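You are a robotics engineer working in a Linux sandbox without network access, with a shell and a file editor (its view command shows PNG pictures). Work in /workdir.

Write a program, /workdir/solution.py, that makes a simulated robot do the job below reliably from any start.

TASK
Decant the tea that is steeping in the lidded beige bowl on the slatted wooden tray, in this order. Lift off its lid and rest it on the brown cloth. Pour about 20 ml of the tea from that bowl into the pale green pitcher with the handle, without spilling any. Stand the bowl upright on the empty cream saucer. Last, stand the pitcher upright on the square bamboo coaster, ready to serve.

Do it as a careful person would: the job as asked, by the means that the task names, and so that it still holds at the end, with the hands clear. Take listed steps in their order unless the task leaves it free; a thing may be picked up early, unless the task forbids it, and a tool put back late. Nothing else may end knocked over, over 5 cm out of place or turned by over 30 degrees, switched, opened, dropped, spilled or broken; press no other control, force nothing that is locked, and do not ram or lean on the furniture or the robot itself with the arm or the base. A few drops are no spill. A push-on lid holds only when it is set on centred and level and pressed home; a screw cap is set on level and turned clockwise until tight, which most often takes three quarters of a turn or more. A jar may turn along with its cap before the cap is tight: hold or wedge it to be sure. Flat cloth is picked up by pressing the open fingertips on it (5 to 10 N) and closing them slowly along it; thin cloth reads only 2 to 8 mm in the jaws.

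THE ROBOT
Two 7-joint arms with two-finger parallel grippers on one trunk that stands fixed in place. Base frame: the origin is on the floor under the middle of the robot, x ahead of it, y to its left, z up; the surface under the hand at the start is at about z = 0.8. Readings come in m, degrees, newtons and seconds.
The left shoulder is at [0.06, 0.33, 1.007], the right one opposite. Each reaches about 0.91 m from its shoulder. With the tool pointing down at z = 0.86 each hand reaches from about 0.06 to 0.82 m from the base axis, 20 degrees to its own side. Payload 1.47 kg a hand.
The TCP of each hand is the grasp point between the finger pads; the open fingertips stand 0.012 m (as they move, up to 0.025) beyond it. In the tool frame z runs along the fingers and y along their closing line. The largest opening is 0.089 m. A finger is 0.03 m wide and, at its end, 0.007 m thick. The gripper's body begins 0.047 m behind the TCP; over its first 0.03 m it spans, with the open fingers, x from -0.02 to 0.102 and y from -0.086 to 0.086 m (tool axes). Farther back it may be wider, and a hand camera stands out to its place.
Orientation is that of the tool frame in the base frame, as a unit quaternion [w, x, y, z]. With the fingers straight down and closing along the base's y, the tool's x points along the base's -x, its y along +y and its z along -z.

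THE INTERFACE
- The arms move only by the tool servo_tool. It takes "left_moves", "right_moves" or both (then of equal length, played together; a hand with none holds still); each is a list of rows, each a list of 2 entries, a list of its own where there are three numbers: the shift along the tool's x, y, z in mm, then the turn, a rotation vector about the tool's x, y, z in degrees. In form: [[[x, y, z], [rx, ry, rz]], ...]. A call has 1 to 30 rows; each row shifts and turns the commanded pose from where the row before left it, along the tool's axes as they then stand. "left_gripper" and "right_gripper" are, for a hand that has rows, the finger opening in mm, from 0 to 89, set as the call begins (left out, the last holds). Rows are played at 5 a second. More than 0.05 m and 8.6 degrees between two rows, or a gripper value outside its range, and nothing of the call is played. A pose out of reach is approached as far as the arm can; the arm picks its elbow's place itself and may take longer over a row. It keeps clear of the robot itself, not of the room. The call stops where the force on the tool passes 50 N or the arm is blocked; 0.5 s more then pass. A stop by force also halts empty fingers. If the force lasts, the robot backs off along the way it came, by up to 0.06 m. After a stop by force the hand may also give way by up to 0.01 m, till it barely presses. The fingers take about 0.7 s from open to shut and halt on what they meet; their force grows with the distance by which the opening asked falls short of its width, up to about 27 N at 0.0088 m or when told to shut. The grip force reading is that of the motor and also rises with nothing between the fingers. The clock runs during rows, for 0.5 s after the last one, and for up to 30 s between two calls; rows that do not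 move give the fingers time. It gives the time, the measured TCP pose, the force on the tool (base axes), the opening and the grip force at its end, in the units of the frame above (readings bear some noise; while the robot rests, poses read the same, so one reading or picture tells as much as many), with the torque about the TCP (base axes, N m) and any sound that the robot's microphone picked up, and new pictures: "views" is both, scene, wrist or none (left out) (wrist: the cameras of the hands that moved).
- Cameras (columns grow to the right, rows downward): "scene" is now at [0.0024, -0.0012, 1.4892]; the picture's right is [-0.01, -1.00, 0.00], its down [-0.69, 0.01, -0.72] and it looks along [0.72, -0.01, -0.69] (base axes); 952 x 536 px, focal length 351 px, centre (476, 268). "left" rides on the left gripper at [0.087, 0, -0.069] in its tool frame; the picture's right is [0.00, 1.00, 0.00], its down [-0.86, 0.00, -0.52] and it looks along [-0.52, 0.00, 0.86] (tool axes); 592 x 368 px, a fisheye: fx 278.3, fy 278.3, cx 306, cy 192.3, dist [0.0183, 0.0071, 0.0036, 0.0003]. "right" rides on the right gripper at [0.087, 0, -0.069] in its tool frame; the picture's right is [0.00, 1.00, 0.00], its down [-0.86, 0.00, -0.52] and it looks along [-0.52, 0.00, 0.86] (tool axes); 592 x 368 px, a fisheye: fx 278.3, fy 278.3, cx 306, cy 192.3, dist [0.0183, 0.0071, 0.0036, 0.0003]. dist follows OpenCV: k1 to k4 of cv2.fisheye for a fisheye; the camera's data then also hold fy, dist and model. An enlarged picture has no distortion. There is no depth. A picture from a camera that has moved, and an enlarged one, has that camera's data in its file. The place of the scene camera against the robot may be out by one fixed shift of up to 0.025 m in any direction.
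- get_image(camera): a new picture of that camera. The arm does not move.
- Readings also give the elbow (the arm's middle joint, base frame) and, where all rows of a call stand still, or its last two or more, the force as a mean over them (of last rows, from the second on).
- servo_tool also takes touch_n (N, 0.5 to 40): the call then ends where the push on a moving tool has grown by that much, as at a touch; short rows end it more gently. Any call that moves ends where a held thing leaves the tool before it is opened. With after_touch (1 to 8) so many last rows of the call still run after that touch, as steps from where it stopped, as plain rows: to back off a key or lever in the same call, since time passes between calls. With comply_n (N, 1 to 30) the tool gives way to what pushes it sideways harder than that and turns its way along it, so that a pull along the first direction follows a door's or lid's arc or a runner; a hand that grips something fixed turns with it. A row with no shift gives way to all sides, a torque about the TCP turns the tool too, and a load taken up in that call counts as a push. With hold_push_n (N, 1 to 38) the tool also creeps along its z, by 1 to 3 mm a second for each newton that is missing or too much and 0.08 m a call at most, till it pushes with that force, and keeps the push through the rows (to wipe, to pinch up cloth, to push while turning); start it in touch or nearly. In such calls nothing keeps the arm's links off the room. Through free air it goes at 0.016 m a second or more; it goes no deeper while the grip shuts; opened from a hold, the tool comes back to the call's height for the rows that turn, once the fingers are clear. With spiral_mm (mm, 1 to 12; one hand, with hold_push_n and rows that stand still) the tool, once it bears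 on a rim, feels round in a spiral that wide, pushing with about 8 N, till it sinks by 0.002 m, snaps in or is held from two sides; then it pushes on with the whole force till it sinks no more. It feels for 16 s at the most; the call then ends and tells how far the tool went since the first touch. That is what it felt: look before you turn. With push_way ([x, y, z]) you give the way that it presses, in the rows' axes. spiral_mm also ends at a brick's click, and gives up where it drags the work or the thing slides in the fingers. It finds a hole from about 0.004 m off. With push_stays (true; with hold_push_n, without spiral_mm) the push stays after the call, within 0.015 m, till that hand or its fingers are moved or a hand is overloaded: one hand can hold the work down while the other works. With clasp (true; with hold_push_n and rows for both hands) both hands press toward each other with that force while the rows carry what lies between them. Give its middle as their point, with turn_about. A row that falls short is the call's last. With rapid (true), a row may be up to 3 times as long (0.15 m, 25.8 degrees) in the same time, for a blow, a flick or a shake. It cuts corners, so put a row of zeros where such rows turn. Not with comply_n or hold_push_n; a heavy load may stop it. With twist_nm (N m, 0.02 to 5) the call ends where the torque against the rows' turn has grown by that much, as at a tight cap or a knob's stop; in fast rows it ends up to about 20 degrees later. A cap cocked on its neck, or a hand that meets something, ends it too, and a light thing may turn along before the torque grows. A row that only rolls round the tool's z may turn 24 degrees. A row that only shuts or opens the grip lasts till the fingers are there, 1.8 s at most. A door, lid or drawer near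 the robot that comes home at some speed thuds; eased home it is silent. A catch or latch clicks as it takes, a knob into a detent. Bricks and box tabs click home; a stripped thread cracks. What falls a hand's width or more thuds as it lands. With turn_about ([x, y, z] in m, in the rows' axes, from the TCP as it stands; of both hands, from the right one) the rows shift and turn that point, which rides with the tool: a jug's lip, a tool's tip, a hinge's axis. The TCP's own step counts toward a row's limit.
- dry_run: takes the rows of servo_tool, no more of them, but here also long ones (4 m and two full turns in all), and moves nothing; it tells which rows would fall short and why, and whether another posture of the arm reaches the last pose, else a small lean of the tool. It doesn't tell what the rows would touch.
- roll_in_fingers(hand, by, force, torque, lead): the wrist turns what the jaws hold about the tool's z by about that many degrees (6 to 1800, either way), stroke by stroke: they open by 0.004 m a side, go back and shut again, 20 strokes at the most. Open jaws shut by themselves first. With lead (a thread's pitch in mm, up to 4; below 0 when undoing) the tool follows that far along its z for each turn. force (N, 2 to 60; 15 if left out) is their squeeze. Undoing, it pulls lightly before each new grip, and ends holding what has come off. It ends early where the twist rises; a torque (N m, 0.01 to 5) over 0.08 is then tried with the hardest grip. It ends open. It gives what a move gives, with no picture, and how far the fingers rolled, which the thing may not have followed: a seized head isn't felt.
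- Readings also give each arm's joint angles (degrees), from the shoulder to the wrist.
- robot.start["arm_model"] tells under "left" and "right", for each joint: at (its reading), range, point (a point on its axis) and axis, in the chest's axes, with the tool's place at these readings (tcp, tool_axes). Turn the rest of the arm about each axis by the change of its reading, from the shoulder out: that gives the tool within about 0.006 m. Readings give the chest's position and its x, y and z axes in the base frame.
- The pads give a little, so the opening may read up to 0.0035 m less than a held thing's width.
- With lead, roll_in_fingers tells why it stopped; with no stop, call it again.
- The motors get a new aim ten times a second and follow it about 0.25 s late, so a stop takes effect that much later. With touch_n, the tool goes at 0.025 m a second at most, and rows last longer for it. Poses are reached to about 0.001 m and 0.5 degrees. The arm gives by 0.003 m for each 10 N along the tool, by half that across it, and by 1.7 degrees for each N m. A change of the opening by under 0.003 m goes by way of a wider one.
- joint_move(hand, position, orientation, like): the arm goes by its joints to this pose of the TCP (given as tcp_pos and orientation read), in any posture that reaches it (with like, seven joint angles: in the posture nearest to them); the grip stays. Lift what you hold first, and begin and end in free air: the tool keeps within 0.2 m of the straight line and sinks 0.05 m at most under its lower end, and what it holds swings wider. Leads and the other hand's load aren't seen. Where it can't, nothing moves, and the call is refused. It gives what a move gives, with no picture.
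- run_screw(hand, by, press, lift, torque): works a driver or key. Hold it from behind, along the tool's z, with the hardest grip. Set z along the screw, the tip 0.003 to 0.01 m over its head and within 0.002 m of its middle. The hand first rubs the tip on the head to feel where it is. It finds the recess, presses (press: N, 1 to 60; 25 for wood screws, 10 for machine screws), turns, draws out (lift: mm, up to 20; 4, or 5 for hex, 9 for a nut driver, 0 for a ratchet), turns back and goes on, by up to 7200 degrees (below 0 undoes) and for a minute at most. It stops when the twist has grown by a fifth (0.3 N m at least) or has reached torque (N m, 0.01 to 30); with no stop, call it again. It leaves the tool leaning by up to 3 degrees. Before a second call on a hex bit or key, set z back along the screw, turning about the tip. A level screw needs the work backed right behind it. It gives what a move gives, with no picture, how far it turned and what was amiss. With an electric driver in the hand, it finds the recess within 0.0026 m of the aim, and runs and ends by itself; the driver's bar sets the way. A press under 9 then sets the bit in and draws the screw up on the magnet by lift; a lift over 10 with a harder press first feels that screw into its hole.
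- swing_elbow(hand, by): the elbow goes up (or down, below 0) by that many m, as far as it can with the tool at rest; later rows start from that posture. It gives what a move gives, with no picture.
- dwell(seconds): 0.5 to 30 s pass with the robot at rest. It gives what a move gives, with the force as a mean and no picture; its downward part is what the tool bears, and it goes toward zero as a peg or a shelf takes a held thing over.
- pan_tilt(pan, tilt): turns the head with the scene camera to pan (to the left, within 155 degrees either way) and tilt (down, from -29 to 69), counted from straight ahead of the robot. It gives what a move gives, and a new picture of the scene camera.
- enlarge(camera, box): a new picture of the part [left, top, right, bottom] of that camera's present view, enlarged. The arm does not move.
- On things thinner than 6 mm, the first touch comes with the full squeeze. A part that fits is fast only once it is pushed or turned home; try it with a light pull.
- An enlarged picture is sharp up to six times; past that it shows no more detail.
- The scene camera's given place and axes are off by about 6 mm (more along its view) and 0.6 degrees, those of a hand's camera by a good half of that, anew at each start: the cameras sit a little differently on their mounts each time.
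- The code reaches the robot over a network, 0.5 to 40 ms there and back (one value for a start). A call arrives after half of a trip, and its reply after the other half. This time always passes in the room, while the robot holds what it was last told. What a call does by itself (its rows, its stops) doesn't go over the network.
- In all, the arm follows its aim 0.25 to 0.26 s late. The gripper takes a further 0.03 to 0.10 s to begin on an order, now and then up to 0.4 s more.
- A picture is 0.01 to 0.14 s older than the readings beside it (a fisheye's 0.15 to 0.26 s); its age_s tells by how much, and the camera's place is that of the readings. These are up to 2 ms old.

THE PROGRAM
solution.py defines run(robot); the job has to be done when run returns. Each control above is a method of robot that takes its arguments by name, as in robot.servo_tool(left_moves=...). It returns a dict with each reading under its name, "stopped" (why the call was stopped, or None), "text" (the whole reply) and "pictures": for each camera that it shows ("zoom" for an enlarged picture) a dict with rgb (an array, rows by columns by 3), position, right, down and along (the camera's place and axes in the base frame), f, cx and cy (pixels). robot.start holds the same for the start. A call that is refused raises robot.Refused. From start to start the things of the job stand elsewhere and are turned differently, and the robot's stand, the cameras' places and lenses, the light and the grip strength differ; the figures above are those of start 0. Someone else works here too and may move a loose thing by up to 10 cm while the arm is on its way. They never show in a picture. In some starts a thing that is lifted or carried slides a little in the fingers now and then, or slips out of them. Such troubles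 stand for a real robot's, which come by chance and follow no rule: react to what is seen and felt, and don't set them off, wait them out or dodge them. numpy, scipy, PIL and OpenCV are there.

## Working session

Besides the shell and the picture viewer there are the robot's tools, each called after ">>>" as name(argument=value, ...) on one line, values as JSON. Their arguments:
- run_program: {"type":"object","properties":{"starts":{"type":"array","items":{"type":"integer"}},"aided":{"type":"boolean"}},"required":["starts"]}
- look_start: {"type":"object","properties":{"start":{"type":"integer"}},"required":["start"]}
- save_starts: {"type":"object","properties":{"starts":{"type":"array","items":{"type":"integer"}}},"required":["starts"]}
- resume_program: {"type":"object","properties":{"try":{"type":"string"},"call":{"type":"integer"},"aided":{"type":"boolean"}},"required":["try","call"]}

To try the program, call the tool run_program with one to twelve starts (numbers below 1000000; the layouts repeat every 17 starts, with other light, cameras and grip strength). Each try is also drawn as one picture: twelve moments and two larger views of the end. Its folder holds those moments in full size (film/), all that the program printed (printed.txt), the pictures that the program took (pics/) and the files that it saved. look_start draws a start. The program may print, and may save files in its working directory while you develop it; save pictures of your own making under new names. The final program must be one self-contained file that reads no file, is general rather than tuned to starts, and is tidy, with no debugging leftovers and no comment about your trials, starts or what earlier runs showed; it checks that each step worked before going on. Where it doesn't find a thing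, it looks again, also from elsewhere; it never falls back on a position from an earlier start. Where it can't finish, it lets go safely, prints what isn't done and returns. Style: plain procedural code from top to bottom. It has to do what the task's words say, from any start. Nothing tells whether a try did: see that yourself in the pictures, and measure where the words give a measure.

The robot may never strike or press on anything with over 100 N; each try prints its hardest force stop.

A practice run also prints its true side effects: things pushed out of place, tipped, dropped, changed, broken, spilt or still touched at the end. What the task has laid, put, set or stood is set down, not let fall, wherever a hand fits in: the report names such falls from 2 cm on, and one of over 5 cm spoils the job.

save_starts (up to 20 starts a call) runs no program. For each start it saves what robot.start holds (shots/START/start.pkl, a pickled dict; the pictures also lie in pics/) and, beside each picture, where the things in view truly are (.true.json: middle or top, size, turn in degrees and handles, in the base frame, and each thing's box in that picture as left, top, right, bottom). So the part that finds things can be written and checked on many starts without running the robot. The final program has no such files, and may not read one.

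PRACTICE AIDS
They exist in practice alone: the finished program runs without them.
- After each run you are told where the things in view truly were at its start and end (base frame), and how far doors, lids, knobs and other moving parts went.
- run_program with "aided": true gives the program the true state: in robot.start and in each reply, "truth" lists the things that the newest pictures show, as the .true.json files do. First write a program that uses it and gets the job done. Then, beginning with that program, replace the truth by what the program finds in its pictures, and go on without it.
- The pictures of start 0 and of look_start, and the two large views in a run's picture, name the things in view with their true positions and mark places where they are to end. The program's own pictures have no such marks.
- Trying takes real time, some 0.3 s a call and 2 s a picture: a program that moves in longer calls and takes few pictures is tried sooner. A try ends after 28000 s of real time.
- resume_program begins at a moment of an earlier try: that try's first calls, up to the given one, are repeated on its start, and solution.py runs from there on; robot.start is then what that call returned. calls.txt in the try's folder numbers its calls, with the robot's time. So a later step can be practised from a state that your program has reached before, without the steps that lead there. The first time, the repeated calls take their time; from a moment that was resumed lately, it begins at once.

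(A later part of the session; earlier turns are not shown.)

```bash
cd /workdir && ls -la . src dev runs && cat src/a_head.py src/b_geom.py
```

```text
.:
total 40
drwxr-xr-x  8 agent agent 4096 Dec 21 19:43 .
drwxr-xr-x 22 root  root  4096 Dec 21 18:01 ..
drwxr-xr-x  2 agent agent 4096 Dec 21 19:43 dev
drwxr-xr-x  2 agent agent 4096 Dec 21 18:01 pics
drwxr-xr-x 19 agent agent 4096 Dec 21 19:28 runs
drwxr-xr-x 39 agent agent 4096 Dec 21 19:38 shots
-rw-r--r--  1 agent agent 5810 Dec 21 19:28 solution.py
drwxr-xr-x  2 agent agent 4096 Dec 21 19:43 src
drwxr-xr-x  3 agent agent 4096 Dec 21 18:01 start0

dev:
total 15148
drwxr-xr-x 2 agent agent    4096 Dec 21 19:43 .
drwxr-xr-x 8 agent agent    4096 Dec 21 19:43 ..
-rw-r--r-- 1 agent agent   11717 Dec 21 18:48 aided1.py
-rw-r--r-- 1 agent agent   12918 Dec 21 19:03 aided2.py
-rw-r--r-- 1 agent agent     208 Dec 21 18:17 cal0.npy
-rw-r--r-- 1 agent agent    1014 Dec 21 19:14 clear.py
-rw-r--r-- 1 agent agent    1812 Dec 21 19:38 col.py
-rw-r--r-- 1 agent agent    1655 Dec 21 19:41 gate.py
-rw-r--r-- 1 agent agent    1897 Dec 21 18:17 geo.py
-rw-r--r-- 1 agent agent    1451 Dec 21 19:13 iksim.py
-rw-r--r-- 1 agent agent    2599 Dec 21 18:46 kin.py
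-rw-r--r-- 1 agent agent    3652 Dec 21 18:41 lib0.py
-rw-r--r-- 1 agent agent    5710 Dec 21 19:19 lib1.py
-rw-r--r-- 1 agent agent 2393966 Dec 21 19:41 m.png
-rw-r--r-- 1 agent agent 2160901 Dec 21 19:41 m2.png
-rw-r--r-- 1 agent agent     374 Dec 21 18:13 mont.py
-rw-r--r-- 1 agent agent     604 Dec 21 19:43 pt.py
-rw-r--r-- 1 agent agent 3706382 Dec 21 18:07 sheet0.png
-rw-r--r-- 1 agent agent 3277033 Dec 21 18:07 sheet12.png
-rw-r--r-- 1 agent agent 3852650 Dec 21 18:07 sheet6.png
-rw-r--r-- 1 agent agent    1613 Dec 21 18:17 t1.py
-rw-r--r-- 1 agent agent     659 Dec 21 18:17 t2.py
-rw-r--r-- 1 agent agent    2594 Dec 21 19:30 t3.py
-rw-r--r-- 1 agent agent     851 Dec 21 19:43 t4.py
-rw-r--r-- 1 agent agent     651 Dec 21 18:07 table.py
-rw-r--r-- 1 agent agent    1220 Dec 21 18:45 vol.py

runs:
total 76
drwxr-xr-x 19 agent agent 4096 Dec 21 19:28 .
drwxr-xr-x  8 agent agent 4096 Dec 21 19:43 ..
drwxr-xr-x  4 agent agent 4096 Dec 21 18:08 002_start0
drwxr-xr-x  4 agent agent 4096 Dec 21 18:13 003_start0
drwxr-xr-x  4 agent agent 4096 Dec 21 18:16 004_start0
drwxr-xr-x  4 agent agent 4096 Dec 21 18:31 005_start0
drwxr-xr-x  4 agent agent 4096 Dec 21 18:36 006_start0
drwxr-xr-x  4 agent agent 4096 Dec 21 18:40 007_start0
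drwxr-xr-x  4 agent agent 4096 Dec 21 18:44 008_start0
drwxr-xr-x  4 agent agent 4096 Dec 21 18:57 009_start5
drwxr-xr-x  4 agent agent 4096 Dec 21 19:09 010_start18
drwxr-xr-x  4 agent agent 4096 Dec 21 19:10 010_start23
drwxr-xr-x  4 agent agent 4096 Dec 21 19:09 010_start26
drwxr-xr-x  4 agent agent 4096 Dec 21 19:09 010_start33
drwxr-xr-x  4 agent agent 4096 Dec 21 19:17 011_start0
drwxr-xr-x  4 agent agent 4096 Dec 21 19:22 012_start0
drwxr-xr-x  4 agent agent 4096 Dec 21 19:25 013_start0
drwxr-xr-x  4 agent agent 4096 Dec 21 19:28 014_start0
drwxr-xr-x  4 agent agent 4096 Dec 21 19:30 015_start0

src:
total 24
drwxr-xr-x 2 agent agent 4096 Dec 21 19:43 .
drwxr-xr-x 8 agent agent 4096 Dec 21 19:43 ..
-rw-r--r-- 1 agent agent 1542 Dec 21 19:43 a_head.py
-rw-r--r-- 1 agent agent 1081 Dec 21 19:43 b_geom.py
-rw-r--r-- 1 agent agent 7757 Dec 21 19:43 c_pics.py
"""Decant tea: lid onto the cloth, 20 ml into the pitcher, bowl onto the saucer, pitcher onto the coaster.

Lengths are in metres, angles in degrees, volumes in ml; places are in the base frame.
"""
import cv2
import numpy as np
from scipy.optimize import least_squares
from scipy.spatial.transform import Rotation

UP = np.array([0.0, 0.0, 1.0])
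SHOULDER = {"left": np.array([0.06, 0.33]), "right": np.array([0.06, -0.33])}
CAMERA_PLACE = np.array([0.087, 0.0, -0.069])  # hand camera, in the tool frame
CAMERA_VIEW = np.array([-0.52, 0.0, 0.854])
COUNTER, TRAY = 0.800, 0.850  # heights of the two work surfaces

# Ranges of hue, saturation and lightness, all taken against the grey of the counter.
COLOURS = {
    "beige": ((8, 30), (0.27, 1.0), (-1.0, 0.6)),
    "cream": ((3, 32), (0.11, 0.42), (0.2, 1.3)),
    "brown": ((10, 36), (0.16, 0.30), (-0.5, 0.35)),
    "green": ((-60, -4), (0.10, 0.7), (-1.0, 1.1)),
    "bamboo": ((18, 42), (0.28, 1.2), (-0.7, 0.7)),
    "red": ((42, 80), (0.55, 3.0), (-2.0, 0.5)),
}
# Colour, outline, radius or half side, and the height of that outline where the thing first stands.
THINGS = {
    "bowl": ("beige", "round", 0.0460, TRAY + 0.0555),
    "saucer": ("cream", "round", 0.0515, TRAY + 0.0130),
    "cup": ("green", "round", 0.0375, TRAY + 0.0320),
    "lid": ("beige", "round", 0.0370, COUNTER + 0.0065),
    "pitcher": ("green", "round", 0.0375, COUNTER + 0.0725),
    "coaster": ("bamboo", "square", 0.0425, COUNTER + 0.0070),
    "cloth": ("brown", "square", 0.0820, COUNTER + 0.0040),
}


# ---------------------------------------------------------------- geometry

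def way(heading):
    return np.array([np.cos(np.radians(heading)), np.sin(np.radians(heading)), 0.0])


def tool_axes(heading, pitch):
    """Tool frame whose fingers point along heading, pitch below level, with the camera on top."""
    c, s = np.cos(np.radians(pitch)), np.sin(np.radians(pitch))
    x, z = s * way(heading) + c * UP, c * way(heading) - s * UP
    return np.column_stack([x, np.cross(z, x), z])


def bearing(hand, place):
    dx, dy = place[:2] - SHOULDER[hand]
    return np.degrees(np.arctan2(dy, dx))


def apart(a, b):
    """Level distance between two places."""
    return np.linalg.norm(np.asarray(a)[:2] - np.asarray(b)[:2])


def at_height(place, z):
    return np.array([place[0], place[1], z])


def spokes(count, axis=UP):
    """Unit vectors all round an axis."""
    u = np.cross([0.0, 1.0, 0.0], axis)
    u /= np.linalg.norm(u)
    angles = np.linspace(0, 2 * np.pi, count, endpoint=False)[:, None]
    return np.cos(angles) * u + np.sin(angles) * np.cross(axis, u)
```

```bash
cd /workdir && cat src/c_pics.py dev/pt.py dev/t4.py
```

```text
# ---------------------------------------------------------------- pictures

def prepare(raw):
    """A picture as the finders use it: camera model, log colours and a mask of hidden pixels."""
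    tone = np.log(cv2.GaussianBlur(raw["rgb"].astype(np.float32), (0, 0), 0.8) + 4)
    return {
        "tone": tone, "hidden": np.zeros(tone.shape[:2], np.uint8),
        "position": np.array(raw["position"], float),
        "axes": np.column_stack([raw["right"], raw["down"], raw["along"]]),
        "focal": np.array([raw["f"], raw.get("fy", raw["f"])]),
        "middle": np.array([raw["cx"], raw["cy"]]) - 0.5,
        "dist": raw["dist"] if raw.get("model") == "fisheye" else None,
    }


def remount(pic, error):
    """The picture with its camera shifted and turned by a mounting error, given in the camera's axes."""
    return dict(pic, position=pic["position"] + pic["axes"] @ error[:3],
                axes=pic["axes"] @ Rotation.from_rotvec(error[3:]).as_matrix())


def project(pic, points):
    d = (points - pic["position"]) @ pic["axes"]
    if pic["dist"] is None:
        scale = 1 / np.maximum(d[..., 2], 1e-3)
    else:
        off = np.hypot(d[..., 0], d[..., 1]) + 1e-9
        angle = np.arctan2(off, d[..., 2])
        scale = angle * np.polyval([*pic["dist"][::-1], 1], angle ** 2) / off
    return pic["middle"] + pic["focal"] * d[..., :2] * scale[..., None]


def read_pixels(pic, pixels):
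    """Log colours at a 2-D array of pixels, and which of them are in view."""
    pixels = np.clip(pixels, -9, 9999).astype(np.float32)
    tone = cv2.remap(pic["tone"], pixels, None, cv2.INTER_LINEAR, borderMode=cv2.BORDER_REPLICATE)
    hidden = cv2.remap(pic["hidden"], pixels, None, cv2.INTER_NEAREST, borderValue=1)
    return tone, hidden == 0


def hide(pic, points):
    """Mark what lies behind the hull of these points as not in view."""
    cv2.fillConvexPoly(pic["hidden"], cv2.convexHull(project(pic, points).astype(np.int32)), 1)


def plan_grid(middle, half, step):
    steps = np.arange(-round(half / step), round(half / step) + 1) * step
    x, y = np.meshgrid(steps, steps, indexing="ij")
    return middle + np.stack([x, y, 0 * x], -1)


def counter_grey(pic):
    """Log colour of the bare counter before the robot, the reference for all colours."""
    tone, seen = read_pixels(pic, project(pic, plan_grid(np.array([0.42, 0.0, COUNTER]), 0.2, 0.005)))
    red, green, blue = tone[seen].T
    return np.median(green) + np.array([np.median(red - green), 0, np.median(blue - green)], np.float32)


def has_colour(tone, colour):
    red, blue = tone[..., 0] - tone[..., 1], tone[..., 2] - tone[..., 1]
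    values = np.degrees(np.arctan2(red, -blue)), np.hypot(red, blue), tone[..., 1]
    return np.all([(low < v) & (v < high) for v, (low, high) in zip(values, COLOURS[colour])], axis=0)


def tray_outline(pic):
    """Corners of the largest red patch at the tray's height, or None."""
    grid = plan_grid(np.array([0.6, 0.0, TRAY]), 0.6, 0.005)
    tone, seen = read_pixels(pic, project(pic, grid))
    red = cv2.morphologyEx((has_colour(tone, "red") & seen).astype(np.uint8), cv2.MORPH_CLOSE, np.ones((5, 5)))
    count, labels, stats, _ = cv2.connectedComponentsWithStats(red)
    if count < 2 or stats[1:, cv2.CC_STAT_AREA].max() * 0.005 ** 2 < 0.03:
        return None
    return cv2.convexHull(grid[labels == 1 + stats[1:, cv2.CC_STAT_AREA].argmax()][:, :2].astype(np.float32))[:, 0]


def within(outline, grid):
    step = grid[1, 0, 0] - grid[0, 0, 0]
    corners = np.round((outline - grid[0, 0, :2]) / step)[:, ::-1].astype(np.int32)
    return cv2.fillConvexPoly(np.zeros(grid.shape[:2], np.uint8), corners, 1) > 0


def round_scores(pic, grid, colour, radius):
    """For each grid point, how much of a circle about it is an edge with this colour inside."""
    step = grid[1, 0, 0] - grid[0, 0, 0]
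    tone, seen = read_pixels(pic, project(pic, grid))
    coloured = has_colour(tone, colour)
    hits, views = np.zeros(seen.shape), np.zeros(seen.shape)
    for spoke in spokes(48):
        def ring(image, r):
            return np.roll(image, np.round(-r * spoke[:2] / step).astype(int), (0, 1))
        edge = np.abs(ring(tone, radius - step) - ring(tone, radius + step)).sum(-1)
        in_view = ring(seen, radius + step) & ring(seen, radius - 0.007)
        hits += np.minimum(edge / 0.5, 1) * (ring(coloured, radius - 0.007) & in_view)
        views += in_view
    return hits / np.maximum(views, 20)


def square_scores(pic, grid, colour, half):
    """For each grid point, how well a square about it has this colour and its surroundings do not."""
    step = grid[1, 0, 0] - grid[0, 0, 0]
    tone, seen = read_pixels(pic, project(pic, grid))
    coloured, seen = (has_colour(tone, colour) & seen).astype(np.float32), seen.astype(np.float32)
    offsets = plan_grid(np.zeros(3), 1.42 * (half + 0.015), step)
    scores = []
    for turn in np.arange(0, 90, 7.5):
        extent = np.maximum(abs(offsets @ way(turn)), abs(offsets @ way(turn + 90)))
        inner, border = extent < half, (extent >= half) & (extent < half + 0.015)
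        shares = [cv2.filter2D(coloured, -1, k) / np.maximum(cv2.filter2D(seen, -1, k), 0.25)
                  for k in (inner / inner.sum(), border / border.sum())]
        scores.append(shares[0] - shares[1])
    return np.max(scores, axis=0)


def circle_edges(pic, middle, radius, axis, window):
    """The strongest edge within window of a circle, on each spoke: (spokes, pixels, outward normals)."""
    rays = spokes(96, axis)
    pixels = project(pic, middle + radius * rays)
    along = np.roll(pixels, -1, 0) - np.roll(pixels, 1, 0)
    normals = along[:, ::-1] * [1, -1] / np.linalg.norm(along, axis=1, keepdims=True)
    reach = window * pic["focal"][0] / np.linalg.norm(middle - pic["position"]) + 1
    line = pixels[:, None] + np.arange(-reach, reach, 0.25)[None, :, None] * normals[:, None]
    tone, seen = read_pixels(pic, line)
    slope = np.linalg.norm(np.exp(tone[:, 4:] / 2) - np.exp(tone[:, :-4] / 2), axis=-1)
    keep = seen.all(1)
    return rays[keep], line[np.arange(len(line)), slope.argmax(1) + 2][keep], normals[keep]


def misfit(pic, middle, radius, edges):
    """Pixels by which a circle misses its edges."""
    rays, pixels, normals = edges
    return ((project(pic, middle + radius * rays) - pixels) * normals).sum(1)


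def solve(residuals, start):
    return least_squares(residuals, start, loss="cauchy", f_scale=0.6, x_scale=0.001)


def fit_circle(pic, middle, radius):
    """Level circle of known height and size, fitted to the edges about it."""
    for window in (0.004, 0.002):
        edges = circle_edges(pic, middle, radius, UP, window)
        if len(edges[0]) < 12:
            break
        middle = at_height(solve(lambda xy: misfit(pic, at_height(xy, middle[2]), radius, edges), middle[:2]).x,
                           middle[2])
    return middle


def find(pic, name, near, reach, tray, shun=()):
    """Middle of the thing's outline at near's height and within reach of near, with its score."""
    colour, outline, size, _ = THINGS[name]
    step = 0.004 if reach > 0.2 else 0.002 if outline == "round" else 0.0015
    grid = plan_grid(near, reach + 1.5 * size, step)
    scores = (round_scores if outline == "round" else square_scores)(pic, grid, colour, size)
    allowed = np.linalg.norm(grid - near, axis=-1) <= reach
    allowed &= within(tray, grid) == (THINGS[name][3] > TRAY and name != "pitcher")
    for place in shun:
        allowed &= np.linalg.norm((grid - place)[..., :2], axis=-1) > size
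    scores = scores * allowed
    best = np.unravel_index(scores.argmax(), scores.shape)
    return (fit_circle(pic, grid[best], size) if outline == "round" else grid[best]), scores[best], scores, grid
import sys,glob,json,pickle,time
import numpy as np
exec(''.join(open('/workdir/src/%s.py'%n).read() for n in ['a_head','b_geom','c_pics']))
np.set_printoptions(precision=1,suppress=True,linewidth=200)
TN={'bowl':'gaiwan bowl','saucer':'gaiwan saucer','pitcher':'tea pitcher','coaster':'bamboo coaster','cloth':'tea cloth','lid':'gaiwan lid'}
def true(T,n):
    t=T[TN[n]]; c=np.array(t['centre'])
    if n=='pitcher': c=c-0.0135*way(t['yaw'])
    return c
def load(p): return pickle.load(open(p,'rb'))
def second(scores,grid,p,r=0.03): return (scores*(np.linalg.norm((grid-p)[...,:2],axis=-1)>r)).max()
exec(open('/workdir/dev/pt.py').read())
items=[]
for d in sorted(glob.glob('shots/*'),key=lambda s:int(s[6:])):
    T={}
    for c in ['scene','left','right']:
        for t in json.load(open(f'{d}/pics/000_{c}.true.json'))['things']: T[t['name']]=t
    items.append((d,load(d+'/start.pkl')['pictures']['scene'],T))
for f in glob.glob('runs/*/01_scene.pkl'): r=load(f); items.append((f[5:16],r,r['truth']))
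for d,raw,T in items:
    t0=time.time(); pic=prepare(raw); pic['tone']-=counter_grey(pic); tray=tray_outline(pic); o=''
    if tray is None: print(d,'no tray'); continue
    for n in ['bowl','saucer','pitcher','coaster','cloth']:
        p,s,sc,g=find(pic,n,np.array([0.5,0,THINGS[n][3]]),0.75,tray)
        o+=' | %s %4.0f %4.0f %.2f/%.2f'%(n[:4],*(p-true(T,n))[:2]*1000,s,second(sc,g,p,0.08))
    print('%-11s'%d,o,'%.1fs'%(time.time()-t0))
```

```bash
cd /workdir && cat dev/lib1.py && cat dev/aided2.py | sed -n '1,400p'
```

```text
import numpy as np, cv2, pickle
from scipy.spatial.transform import Rotation as Rot, Slerp
UP=np.array([0,0,1.])
import builtins
def print(*a):
    with open('log.txt','a') as f: builtins.print(*a,file=f)
    builtins.print(*a)
    if False and any('MOVED' in str(x) or 'SLID' in str(x) or ('STOP' in str(x)) for x in a) and not any('as was asked' in str(x) for x in a): builtins.print(S['r']['clock'],*a)
SH={'left':np.array([.06,.33]),'right':np.array([.06,-.33])}
def tool(yaw,pitch):
    a,p=np.radians(yaw),np.radians(pitch)
    z=np.array([np.cos(a)*np.cos(p),np.sin(a)*np.cos(p),-np.sin(p)])
    x=np.array([np.cos(a)*np.sin(p),np.sin(a)*np.sin(p),np.cos(p)])
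    return np.column_stack([x,np.cross(z,x),z])
def way(y): return tool(y,0)[:,2]
def bearing(h,p): d=np.array(p[:2])-SH[h]; return np.degrees(np.arctan2(d[1],d[0]))
def dist(h,p): return np.linalg.norm(np.array(p[:2])-SH[h])
S={'T':{},'n':0,'held':None}; CMD={}
NAMES=['gaiwan lid','tea cloth','gaiwan bowl','tea pitcher','gaiwan saucer','bamboo coaster']
def pose(h):
    q=S['r'][h+'_orientation']; return np.array(S['r'][h+'_tcp_pos']),Rot.from_quat([q[1],q[2],q[3],q[0]]).as_matrix()
def note(r):
    if 'clock' in r: S['r']=r
    for t in r.get('truth',[]):
        n=t['name']
        if n not in NAMES: continue
        o=S['T'].get(n); S['T'][n]=t
        if S['held'] and S['held'][1]==n:
            p,R=pose(S['held'][0]); q=np.round(R.T@(t['centre']-p)*1000); print('      held',n,q,t['tilt'],t['yaw'])
            if S.get('q',(None,))[0]==n and np.linalg.norm(q-S['q'][1])>2.5: print('   SLID',n,S['q'][1],q,t['tilt'])
            S['q']=(n,q)
        elif o and np.linalg.norm(np.subtract(o['centre'],t['centre']))>0.0025: print('   !!! MOVED',n,o['centre'],t['centre'],o.get('yaw'),t.get('yaw'),t.get('tilt'))
    return r
def T(n): return np.array(S['T'][n]['centre'])
def play(robot,h,poses,grip=None,tag='',**kw):
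    rows=[]; p0,R0=CMD[h]
    for p,R in poses:
        rows.append([(R0.T@(p-p0)*1000).tolist(),np.degrees(Rot.from_matrix(R0.T@R).as_rotvec()).tolist()]); p0,R0=p,R
    CMD[h]=(p0,R0)
    for i in range(0,len(rows),30):
        a={h+'_moves':rows[i:i+30]}
        if grip is not None: a[h+'_gripper']=grip
        r=robot.servo_tool(**a,**kw); S['r']=r
        p1,R1=pose(h)
        print('%.1f'%r['clock'],tag,h[0],np.round(p0,3),'err',np.round((p1-p0)*1000,1),round(np.degrees(Rot.from_matrix(R1.T@R0).magnitude()),1),np.round(r[h+'_joint angles']).astype(int).tolist(),r.get(h+'_mean force',r[h+'_force']),r[h+'_width'],r[h+'_gripper_force'],[ (k,r[k]) for k in r if 'sound' in k or 'hear' in k] or '')
        note(r)
        if r['stopped']: print('   STOP',r['stopped'][:110]); CMD[h]=pose(h); break
    return r
def move(robot,h,p,R,speed=0.15,spin=35,rest=0,ease=True,**kw):
    p0,R0=CMD[h]; p=np.array(p,float); rv=Rot.from_matrix(R0.T@R).as_rotvec()
    n=int(np.ceil(5*max(np.linalg.norm(p-p0)/speed,np.degrees(np.linalg.norm(rv))/spin,0.2)))
    w=np.r_[.33,.67,np.ones(n-1),.67,.33] if ease and n>2 else np.ones(n)
    s=np.r_[np.cumsum(w)/w.sum(),np.ones(rest)]
    return play(robot,h,[(p0+k*(p-p0),R0@Rot.from_rotvec(k*rv).as_matrix()) for k in s],**kw)
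def proj(pic,P):
    d=np.array(P)-pic['position']; x,y,z=d@pic['right'],d@pic['down'],d@pic['along']
    if pic.get('model')=='fisheye':
        r=np.hypot(x,y); t=np.arctan2(r,z); k=pic['dist']; td=t*(1+k[0]*t**2+k[1]*t**4+k[2]*t**6+k[3]*t**8)
        return pic['cx']+pic['f']*td*x/r,pic['cy']+pic['fy']*td*y/r
    return pic['cx']+pic['f']*x/z,pic['cy']+pic['f']*y/z
def snap(robot,cam,name,box=None):
    if box is None: z=note(robot.get_image(camera=cam))['pictures'][cam]
    else: z=note(robot.enlarge(camera=cam,box=box))['pictures']['zoom']
    z=dict(z,cam=cam,read={k:v for k,v in S['r'].items() if k not in('pictures','text','truth')},truth=dict(S['T']))
    S['n']+=1; pickle.dump(z,open('%02d_%s.pkl'%(S['n'],name),'wb')); return z
def zoom(robot,cam,pic,P,half,name):
    u,v=proj(pic,P); w=half*pic['f']/np.linalg.norm(np.array(P)-pic['position']); H,W=pic['rgb'].shape[:2]
    return snap(robot,cam,name,[int(max(0,u-w)),int(max(0,v-w)),int(min(W,u+w)),int(min(H,v+w))])
def park_pose(h): return np.array([0.47,0.36 if h=='left' else -0.40,1.22]),tool(0,45)
def look(robot,h,P,yaw,pitch,d,name,lead=0.0,**kw):
    R=tool(yaw,pitch); cam=R@[0.087,0,-0.069]; al=R@[-0.52,0,0.856]
    move(robot,h,P-d*al-cam-lead*way(yaw),R,rest=1,tag=name,**kw); return snap(robot,h,name)
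def paxis():
    t=S['T']['tea pitcher']; return np.r_[(np.array(t['centre'])-0.013*way(t['yaw']))[:2],0.874],t['yaw']
def jm(robot,h,p,R,like):
    x,y,z,w=Rot.from_matrix(R).as_quat()
    r=note(robot.joint_move(hand=h,position=list(map(float,p)),orientation=[w,x,y,z],like=like)); CMD[h]=(np.array(p),R); print(r['clock'],r[h+'_joint angles'])
PITCH=24
R0=tool(0,PITCH); axis=R0.T@UP; foot=R0.T@np.array([0.013,0,-0.029]); rim=foot+0.0555*axis; lip=rim+0.046*(R0.T@[1,0,0])
def at(P,yaw,tilt,pt): R=tool(yaw,PITCH+tilt); return P-R@pt,R
def pour(robot,top,hold=12):
    h='right'; P=np.array([0.40,-0.12,0.874]); yaw=70; L=P
    move(robot,h,*at(L+[0,0,0.045],yaw,32,lip),speed=0.08,spin=20,rest=2,tag='ready'); snap(robot,h,'ready')
    hgt=lambda t: np.interp(t,[32,45,53],[0.045,0.028,0.022])
    seq=lambda ts:[at(L+[0,0,hgt(t)],yaw,t,lip) for t in ts]
    play(robot,h,seq(np.r_[np.linspace(32,40,5),np.arange(41,top,1 if top<60 else 3),[top]*hold]),tag='pour'); snap(robot,h,'pour')
    play(robot,h,seq(np.r_[np.linspace(top,32,8 if top<60 else 15),[32]*2]),tag='back')
    move(robot,h,*at(P-0.075*way(yaw)+[0,0,0.12],yaw,0,lip),speed=0.08,spin=20,rest=5,tag='poured'); snap(robot,h,'poured'); snap(robot,h,'pouredz',[166,100,446,368])
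import numpy as np, cv2, pickle
from scipy.spatial.transform import Rotation as Rot, Slerp
UP=np.array([0,0,1.])
import builtins
def print(*a):
    with open('log.txt','a') as f: builtins.print(*a,file=f)
    if any('MOVED' in str(x) or 'SLID' in str(x) or ('STOP' in str(x)) for x in a) and not any('as was asked' in str(x) for x in a): builtins.print(S['r']['clock'],*a)
SH={'left':np.array([.06,.33]),'right':np.array([.06,-.33])}
def tool(yaw,pitch):
    a,p=np.radians(yaw),np.radians(pitch)
    z=np.array([np.cos(a)*np.cos(p),np.sin(a)*np.cos(p),-np.sin(p)])
    x=np.array([np.cos(a)*np.sin(p),np.sin(a)*np.sin(p),np.cos(p)])
    return np.column_stack([x,np.cross(z,x),z])
def way(y): return tool(y,0)[:,2]
def bearing(h,p): d=np.array(p[:2])-SH[h]; return np.degrees(np.arctan2(d[1],d[0]))
def dist(h,p): return np.linalg.norm(np.array(p[:2])-SH[h])
S={'T':{},'n':0,'held':None}; CMD={}
NAMES=['gaiwan lid','tea cloth','gaiwan bowl','tea pitcher','gaiwan saucer','bamboo coaster']
def pose(h):
    q=S['r'][h+'_orientation']; return np.array(S['r'][h+'_tcp_pos']),Rot.from_quat([q[1],q[2],q[3],q[0]]).as_matrix()
def note(r):
    if 'clock' in r: S['r']=r
    for t in r.get('truth',[]):
        n=t['name']
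        if n not in NAMES: continue
        o=S['T'].get(n); S['T'][n]=t
        if S['held'] and S['held'][1]==n:
            p,R=pose(S['held'][0]); q=np.round(R.T@(t['centre']-p)*1000); print('      held',n,q,t['tilt'],t['yaw'])
            if S.get('q',(None,))[0]==n and np.linalg.norm(q-S['q'][1])>2.5: print('   SLID',n,S['q'][1],q,t['tilt'])
            S['q']=(n,q)
        elif o and np.linalg.norm(np.subtract(o['centre'],t['centre']))>0.0025: print('   !!! MOVED',n,o['centre'],t['centre'],o.get('yaw'),t.get('yaw'),t.get('tilt'))
    return r
def T(n): return np.array(S['T'][n]['centre'])
def play(robot,h,poses,grip=None,tag='',**kw):
    rows=[]; p0,R0=CMD[h]
    for p,R in poses:
        rows.append([(R0.T@(p-p0)*1000).tolist(),np.degrees(Rot.from_matrix(R0.T@R).as_rotvec()).tolist()]); p0,R0=p,R
    CMD[h]=(p0,R0)
    for i in range(0,len(rows),30):
        a={h+'_moves':rows[i:i+30]}
        if grip is not None: a[h+'_gripper']=grip
        r=robot.servo_tool(**a,**kw); S['r']=r
        p1,R1=pose(h)
        print('%.1f'%r['clock'],tag,h[0],np.round(p0,3),'err',np.round((p1-p0)*1000,1),round(np.degrees(Rot.from_matrix(R1.T@R0).magnitude()),1),np.round(r[h+'_joint angles']).astype(int).tolist(),r.get(h+'_mean force',r[h+'_force']),r[h+'_width'],r[h+'_gripper_force'],[ (k,r[k]) for k in r if 'sound' in k or 'hear' in k] or '')
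        note(r)
        if r['stopped']: print('   STOP',r['stopped'][:110]); CMD[h]=pose(h); break
    return r
def move(robot,h,p,R,speed=0.15,spin=35,rest=0,ease=True,**kw):
    p0,R0=CMD[h]; p=np.array(p,float); rv=Rot.from_matrix(R0.T@R).as_rotvec()
    n=int(np.ceil(5*max(np.linalg.norm(p-p0)/speed,np.degrees(np.linalg.norm(rv))/spin,0.2)))
    w=np.r_[.33,.67,np.ones(n-1),.67,.33] if ease and n>2 else np.ones(n)
    s=np.r_[np.cumsum(w)/w.sum(),np.ones(rest)]
    return play(robot,h,[(p0+k*(p-p0),R0@Rot.from_rotvec(k*rv).as_matrix()) for k in s],**kw)
def proj(pic,P):
    d=np.array(P)-pic['position']; x,y,z=d@pic['right'],d@pic['down'],d@pic['along']
    if pic.get('model')=='fisheye':
        r=np.hypot(x,y); t=np.arctan2(r,z); k=pic['dist']; td=t*(1+k[0]*t**2+k[1]*t**4+k[2]*t**6+k[3]*t**8)
        return pic['cx']+pic['f']*td*x/r,pic['cy']+pic['fy']*td*y/r
    return pic['cx']+pic['f']*x/z,pic['cy']+pic['f']*y/z
def snap(robot,cam,name,box=None):
    if box is None: z=note(robot.get_image(camera=cam))['pictures'][cam]
    else: z=note(robot.enlarge(camera=cam,box=box))['pictures']['zoom']
    z=dict(z,cam=cam,read={k:v for k,v in S['r'].items() if k not in('pictures','text','truth')},truth=dict(S['T']))
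    S['n']+=1; pickle.dump(z,open('%02d_%s.pkl'%(S['n'],name),'wb')); return z
def zoom(robot,cam,pic,P,half,name):
    u,v=proj(pic,P); w=half*pic['f']/np.linalg.norm(np.array(P)-pic['position']); H,W=pic['rgb'].shape[:2]
    return snap(robot,cam,name,[int(max(0,u-w)),int(max(0,v-w)),int(min(W,u+w)),int(min(H,v+w))])
def park_pose(h): return np.array([0.47,0.36 if h=='left' else -0.40,1.22]),tool(0,45)
def look(robot,h,P,yaw,pitch,d,name,lead=0.0,**kw):
    R=tool(yaw,pitch); cam=R@[0.087,0,-0.069]; al=R@[-0.52,0,0.856]
    move(robot,h,P-d*al-cam-lead*way(yaw),R,rest=1,tag=name,**kw); return snap(robot,h,name)
def paxis():
    t=S['T']['tea pitcher']; return np.r_[(np.array(t['centre'])-0.013*way(t['yaw']))[:2],0.874],t['yaw']
def run(robot):
    note(robot.start)
    for h in ('right','left'):
        p,R=park_pose(h); x,y,z,w=Rot.from_matrix(R).as_quat()
        r=note(robot.joint_move(hand=h,position=p.tolist(),orientation=[w,x,y,z],like=[0,-30,0,110,0,20,0])); CMD[h]=(p,R)
        print(r['clock'],h,r[h+'_joint angles'],np.round((pose(h)[0]-p)*1000,1),r['stopped'])
    r=note(robot.pan_tilt(pan=0,tilt=52))
    snap(robot,'scene','scene')
    for h in ('right','left'):
        snap(robot,h,'park_'+h)
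    B=np.r_[T('gaiwan bowl')[:2],0.9055]; b=bearing('right',B)
    for k,(dy,pt,d) in enumerate([(75,25,0.21),(35,85,0.21),(-25,40,0.21)]):
        B=np.r_[T('gaiwan bowl')[:2],0.9055]
        look(robot,'right',B,b+dy,pt,d,'cal%d'%k,speed=0.25,spin=40)
    # lid
    h=min(SH,key=lambda h:max(dist(h,T('gaiwan bowl')),dist(h,T('tea cloth'))))
    if h=='left': move(robot,'right',*park_pose('right'),speed=0.25)
    for i in range(3):
        K=T('gaiwan lid')+[0,0,0.012]; yaw=bearing(h,K); R=tool(yaw,55)
        move(robot,h,K+[0,0,0.075]-0.01*way(yaw),R,rest=1,tag='overlid'); snap(robot,h,'overlid')
        if np.linalg.norm(T('gaiwan lid')+[0,0,0.012]-K)>0.003: continue
        G=K+[0,0,0.021]+0.002*way(yaw)
        move(robot,h,G,R,speed=0.05,grip=42,rest=1,tag='atlid',touch_n=4); snap(robot,h,'atlid')
        if np.linalg.norm(T('gaiwan lid')+[0,0,0.012]-K)<0.003: break
        move(robot,h,K+[0,0,0.075],R,grip=89)
    S['held']=(h,'gaiwan lid')
    move(robot,h,G,R,grip=0,rest=3,tag='shut')
    r=move(robot,h,G+[0,0,0.04],R,speed=0.05,rest=1,tag='lift'); snap(robot,h,'lidheld')
    if r['stopped']: return
    C=T('tea cloth'); yaw=bearing(h,C); R=tool(yaw,55); C=C-way(yaw)*np.clip(dist(h,C)-0.78,0,0.03)
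    r=move(robot,h,np.r_[C[:2],0.98]-0.09*way(yaw),R,rest=1,tag='overcloth'); snap(robot,h,'overcloth')
    if r['stopped']: snap(robot,'scene','lost'); return
    C=T('tea cloth'); C=C-way(yaw)*np.clip(dist(h,C)-0.78,0,0.03)
    r=move(robot,h,np.r_[C[:2],0.862],R,speed=0.1,rest=1,tag='atcloth'); snap(robot,h,'atcloth')
    if r['stopped']: snap(robot,'scene','lost'); return
    move(robot,h,np.r_[C[:2],0.835],R,speed=0.012,ease=False,touch_n=2,tag='down')
    S['held']=None
    move(robot,h,*CMD[h],grip=45,rest=2,tag='open')
    move(robot,h,CMD[h][0]+[0,0,0.12]-0.02*way(yaw),R,rest=1,tag='up'); snap(robot,h,'liddone')
    move(robot,h,*park_pose(h),grip=89,speed=0.2,tag='park') if h=='left' else move(robot,h,[0.55,-0.05,1.05],tool(40,55),grip=89,speed=0.2)
    # bowl
    h='right'
    for i in range(3):
        B=np.r_[T('gaiwan bowl')[:2],0.9055]
        look(robot,h,B,55,50,0.23,'overbowl')
        yaw=84; R=tool(yaw,22); G=np.r_[T('gaiwan bowl')[:2],0.884]-0.0145*way(yaw)
        move(robot,h,G-0.09*R[:,2]+[0,0,0.05],R,tag='above')
        move(robot,h,G-0.06*R[:,2],R,rest=1,tag='before'); snap(robot,h,'beforebowl')
        if np.linalg.norm(T('gaiwan bowl')[:2]-B[:2])>0.003: move(robot,h,G-0.09*R[:,2]+[0,0,0.08],R); continue
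        r=move(robot,h,G,R,speed=0.025,ease=False,rest=2,touch_n=3,tag='atbowl'); pic=snap(robot,h,'atbowl')
        if np.linalg.norm(T('gaiwan bowl')[:2]-B[:2])<0.003 and not r['stopped']: break
        move(robot,h,G-0.09*R[:,2],R); move(robot,h,G-0.09*R[:,2]+[0,0,0.08],R)
    S['held']=(h,'gaiwan bowl')
    move(robot,h,G,R,grip=74,rest=2,tag='shut')
    move(robot,h,G,R,grip=66,rest=2,tag='shut')
    r=move(robot,h,G+[0,0,0.075],R,speed=0.05,rest=1,tag='lift'); snap(robot,h,'bowlheld'); snap(robot,h,'bowlheldz',[166,100,446,368])
    if r['stopped']: snap(robot,'scene','lost'); return
    t0=S['T']['gaiwan bowl']['tilt']; p,Rm=pose(h)
    Rb=Rot.from_rotvec(Rm[:,1]*-np.radians(t0)).as_matrix(); axis=Rm.T@Rb@UP
    rim=Rm.T@(T('gaiwan bowl')-p)+0.0275*axis; fwd=np.cross(axis,[0,1,0]); lip=rim+0.046*fwd
    print('axis',axis,'rim',rim,'lip',lip)
    def at(P,yaw,tilt,pt): R=tool(yaw,22-t0+tilt); return P-R@pt,R
    for i in range(3):
        P,_=paxis(); yaw=bearing(h,P)+60
        if i==0: r=move(robot,h,*at(P-0.085*way(yaw)+[0,0,0.12],yaw,0,lip),speed=0.12,tag='topit')
        if r['stopped']: snap(robot,'scene','lost'); return
        r=move(robot,h,*at(P-0.085*way(yaw)+[0,0,0.075],yaw,27,lip),speed=0.12,spin=20,rest=1,tag='nearpit'); snap(robot,h,'nearpit')
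        if r['stopped']: snap(robot,'scene','lost'); return
        if np.linalg.norm(paxis()[0]-P)<0.003: break
    L=P-0.008*way(yaw)
    r=move(robot,h,*at(L+[0,0,0.045],yaw,32,lip),speed=0.08,spin=20,rest=2,tag='ready'); snap(robot,h,'ready')
    if r['stopped']: return
    if np.linalg.norm(paxis()[0]-P)>0.003:
        P,_=paxis(); L=P-0.008*way(yaw); move(robot,h,*at(L+[0,0,0.045],yaw,32,lip),speed=0.08,rest=2)
    hgt=lambda t: np.interp(t,[32,45,53],[0.045,0.028,0.022])
    seq=lambda ts:[at(L+[0,0,hgt(t)],yaw,t,lip) for t in ts]
    play(robot,h,seq(np.r_[np.linspace(32,40,5),np.linspace(41,48,8)]),tag='pour'); snap(robot,h,'pour0')
    play(robot,h,seq(np.r_[np.linspace(48.5,52.5,6),[52.5]*12]),tag='pour'); snap(robot,h,'pour')
    play(robot,h,seq(np.r_[np.linspace(52,32,8),[32]*4]),tag='back')
    r=move(robot,h,*at(P-0.075*way(yaw)+[0,0,0.12],yaw,0,lip),speed=0.08,spin=20,rest=3,tag='poured'); snap(robot,h,'poured'); snap(robot,h,'pouredz',[166,100,446,368])
    foot=rim-0.0555*axis
    for i in range(3):
        D=np.r_[T('gaiwan saucer')[:2],0.854]; yaw=bearing(h,D)+50
        if i==0: r=move(robot,h,*at(D-0.12*way(yaw)+[0,0,0.085],yaw,0,foot),speed=0.12,tag='tosaucer')
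        if r['stopped']: snap(robot,'scene','lost'); return
        r=move(robot,h,*at(D-0.14*way(yaw)+[0,0,0.085],yaw,30,foot),speed=0.12,spin=25,rest=1,tag='nearsaucer'); snap(robot,h,'nearsaucer')
        if r['stopped']: snap(robot,'scene','lost'); return
        if np.linalg.norm(T('gaiwan saucer')[:2]-D[:2])<0.003: break
    move(robot,h,*at(D+[0,0,0.06],yaw,0,foot),speed=0.1,spin=25,tag='oversaucer')
    move(robot,h,*at(D+[0,0,0.015],yaw,0,foot),speed=0.06,rest=1,tag='atsaucer'); snap(robot,h,'atsaucer'); pic=snap(robot,'scene','atsaucer_s')
    move(robot,h,*at(D-[0,0,0.008],yaw,0,foot),speed=0.01,ease=False,touch_n=2,tag='down')
    S['held']=None
    p,R=CMD[h]
    move(robot,h,p,R,grip=89,rest=3,tag='open')
    move(robot,h,p-0.07*R[:,2],R,speed=0.05,rest=1,tag='back'); snap(robot,h,'bowldone')
    print(S['T']['gaiwan bowl'],S['T']['gaiwan saucer'])
    move(robot,h,p-0.09*R[:,2]+[0,0,0.1],R,tag='up')
    look(robot,h,np.r_[T('gaiwan bowl')[:2],0.9095],yaw-10,35,0.25,'bowlcheck')
    # pitcher
    for i in range(3):
        P,hy=paxis(); b=bearing(h,P); yaw=b+((hy-b+60)%180-60)
        R=tool(yaw,90)
        move(robot,h,P+[0,0,0.12]+0.02*way(yaw),tool(yaw,80),rest=1,tag='overpit'); pic=snap(robot,h,'overpit'); zoom(robot,h,pic,P-[0,0,0.04],0.07,'overpitz')
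        if np.linalg.norm(paxis()[0]-P)>0.003: continue
        move(robot,h,P+[0,0,0.03],R,speed=0.1,rest=1,tag='beforepit'); snap(robot,h,'beforepit')
        if np.linalg.norm(paxis()[0]-P)>0.003: continue
        G=P-[0,0,0.014]
        move(robot,h,G,R,speed=0.025,ease=False,touch_n=3,rest=1,tag='atpit'); snap(robot,h,'atpit')
        if np.linalg.norm(paxis()[0]-P)<0.003: break
        move(robot,h,P+[0,0,0.1],R)
    S['held']=(h,'tea pitcher')
    move(robot,h,G,R,grip=60,rest=3,tag='shut')
    r=move(robot,h,G+[0,0,0.04],R,speed=0.05,rest=1,tag='lift'); snap(robot,h,'pitheld')
    if r['stopped']: snap(robot,'scene','lost'); return
    for i in range(3):
        C=T('bamboo coaster'); y2=bearing(h,C)+np.clip(yaw-b,0,90); R=tool(y2,90)
        r=move(robot,h,np.r_[C[:2],0.93]-0.085*way(y2)*(dist(h,C-0.085*np.r_[way(y2)])>0.2),R,speed=0.12,rest=1,tag='nearcoaster'); snap(robot,h,'nearcoaster')
        if r['stopped']: snap(robot,'scene','lost'); return
        r=move(robot,h,np.r_[C[:2],0.90],R,speed=0.12,rest=1,tag='overcoaster'); snap(robot,h,'overcoaster')
        if r['stopped']: snap(robot,'scene','lost'); return
        if np.linalg.norm(T('bamboo coaster')-C)<0.003: break
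    move(robot,h,np.r_[C[:2],0.878],R,speed=0.05,tag='atcoaster')
    move(robot,h,np.r_[C[:2],0.855],R,speed=0.01,ease=False,touch_n=2,tag='down')
    S['held']=None
    p,R=CMD[h]
    move(robot,h,p,R,grip=89,rest=3,tag='open')
    move(robot,h,p+[0,0,0.1],R,speed=0.08,rest=1,tag='up'); snap(robot,h,'pitdone')
    move(robot,h,*park_pose(h),tag='park'); snap(robot,'scene','end')
    for n in NAMES: print(S['T'][n])
```

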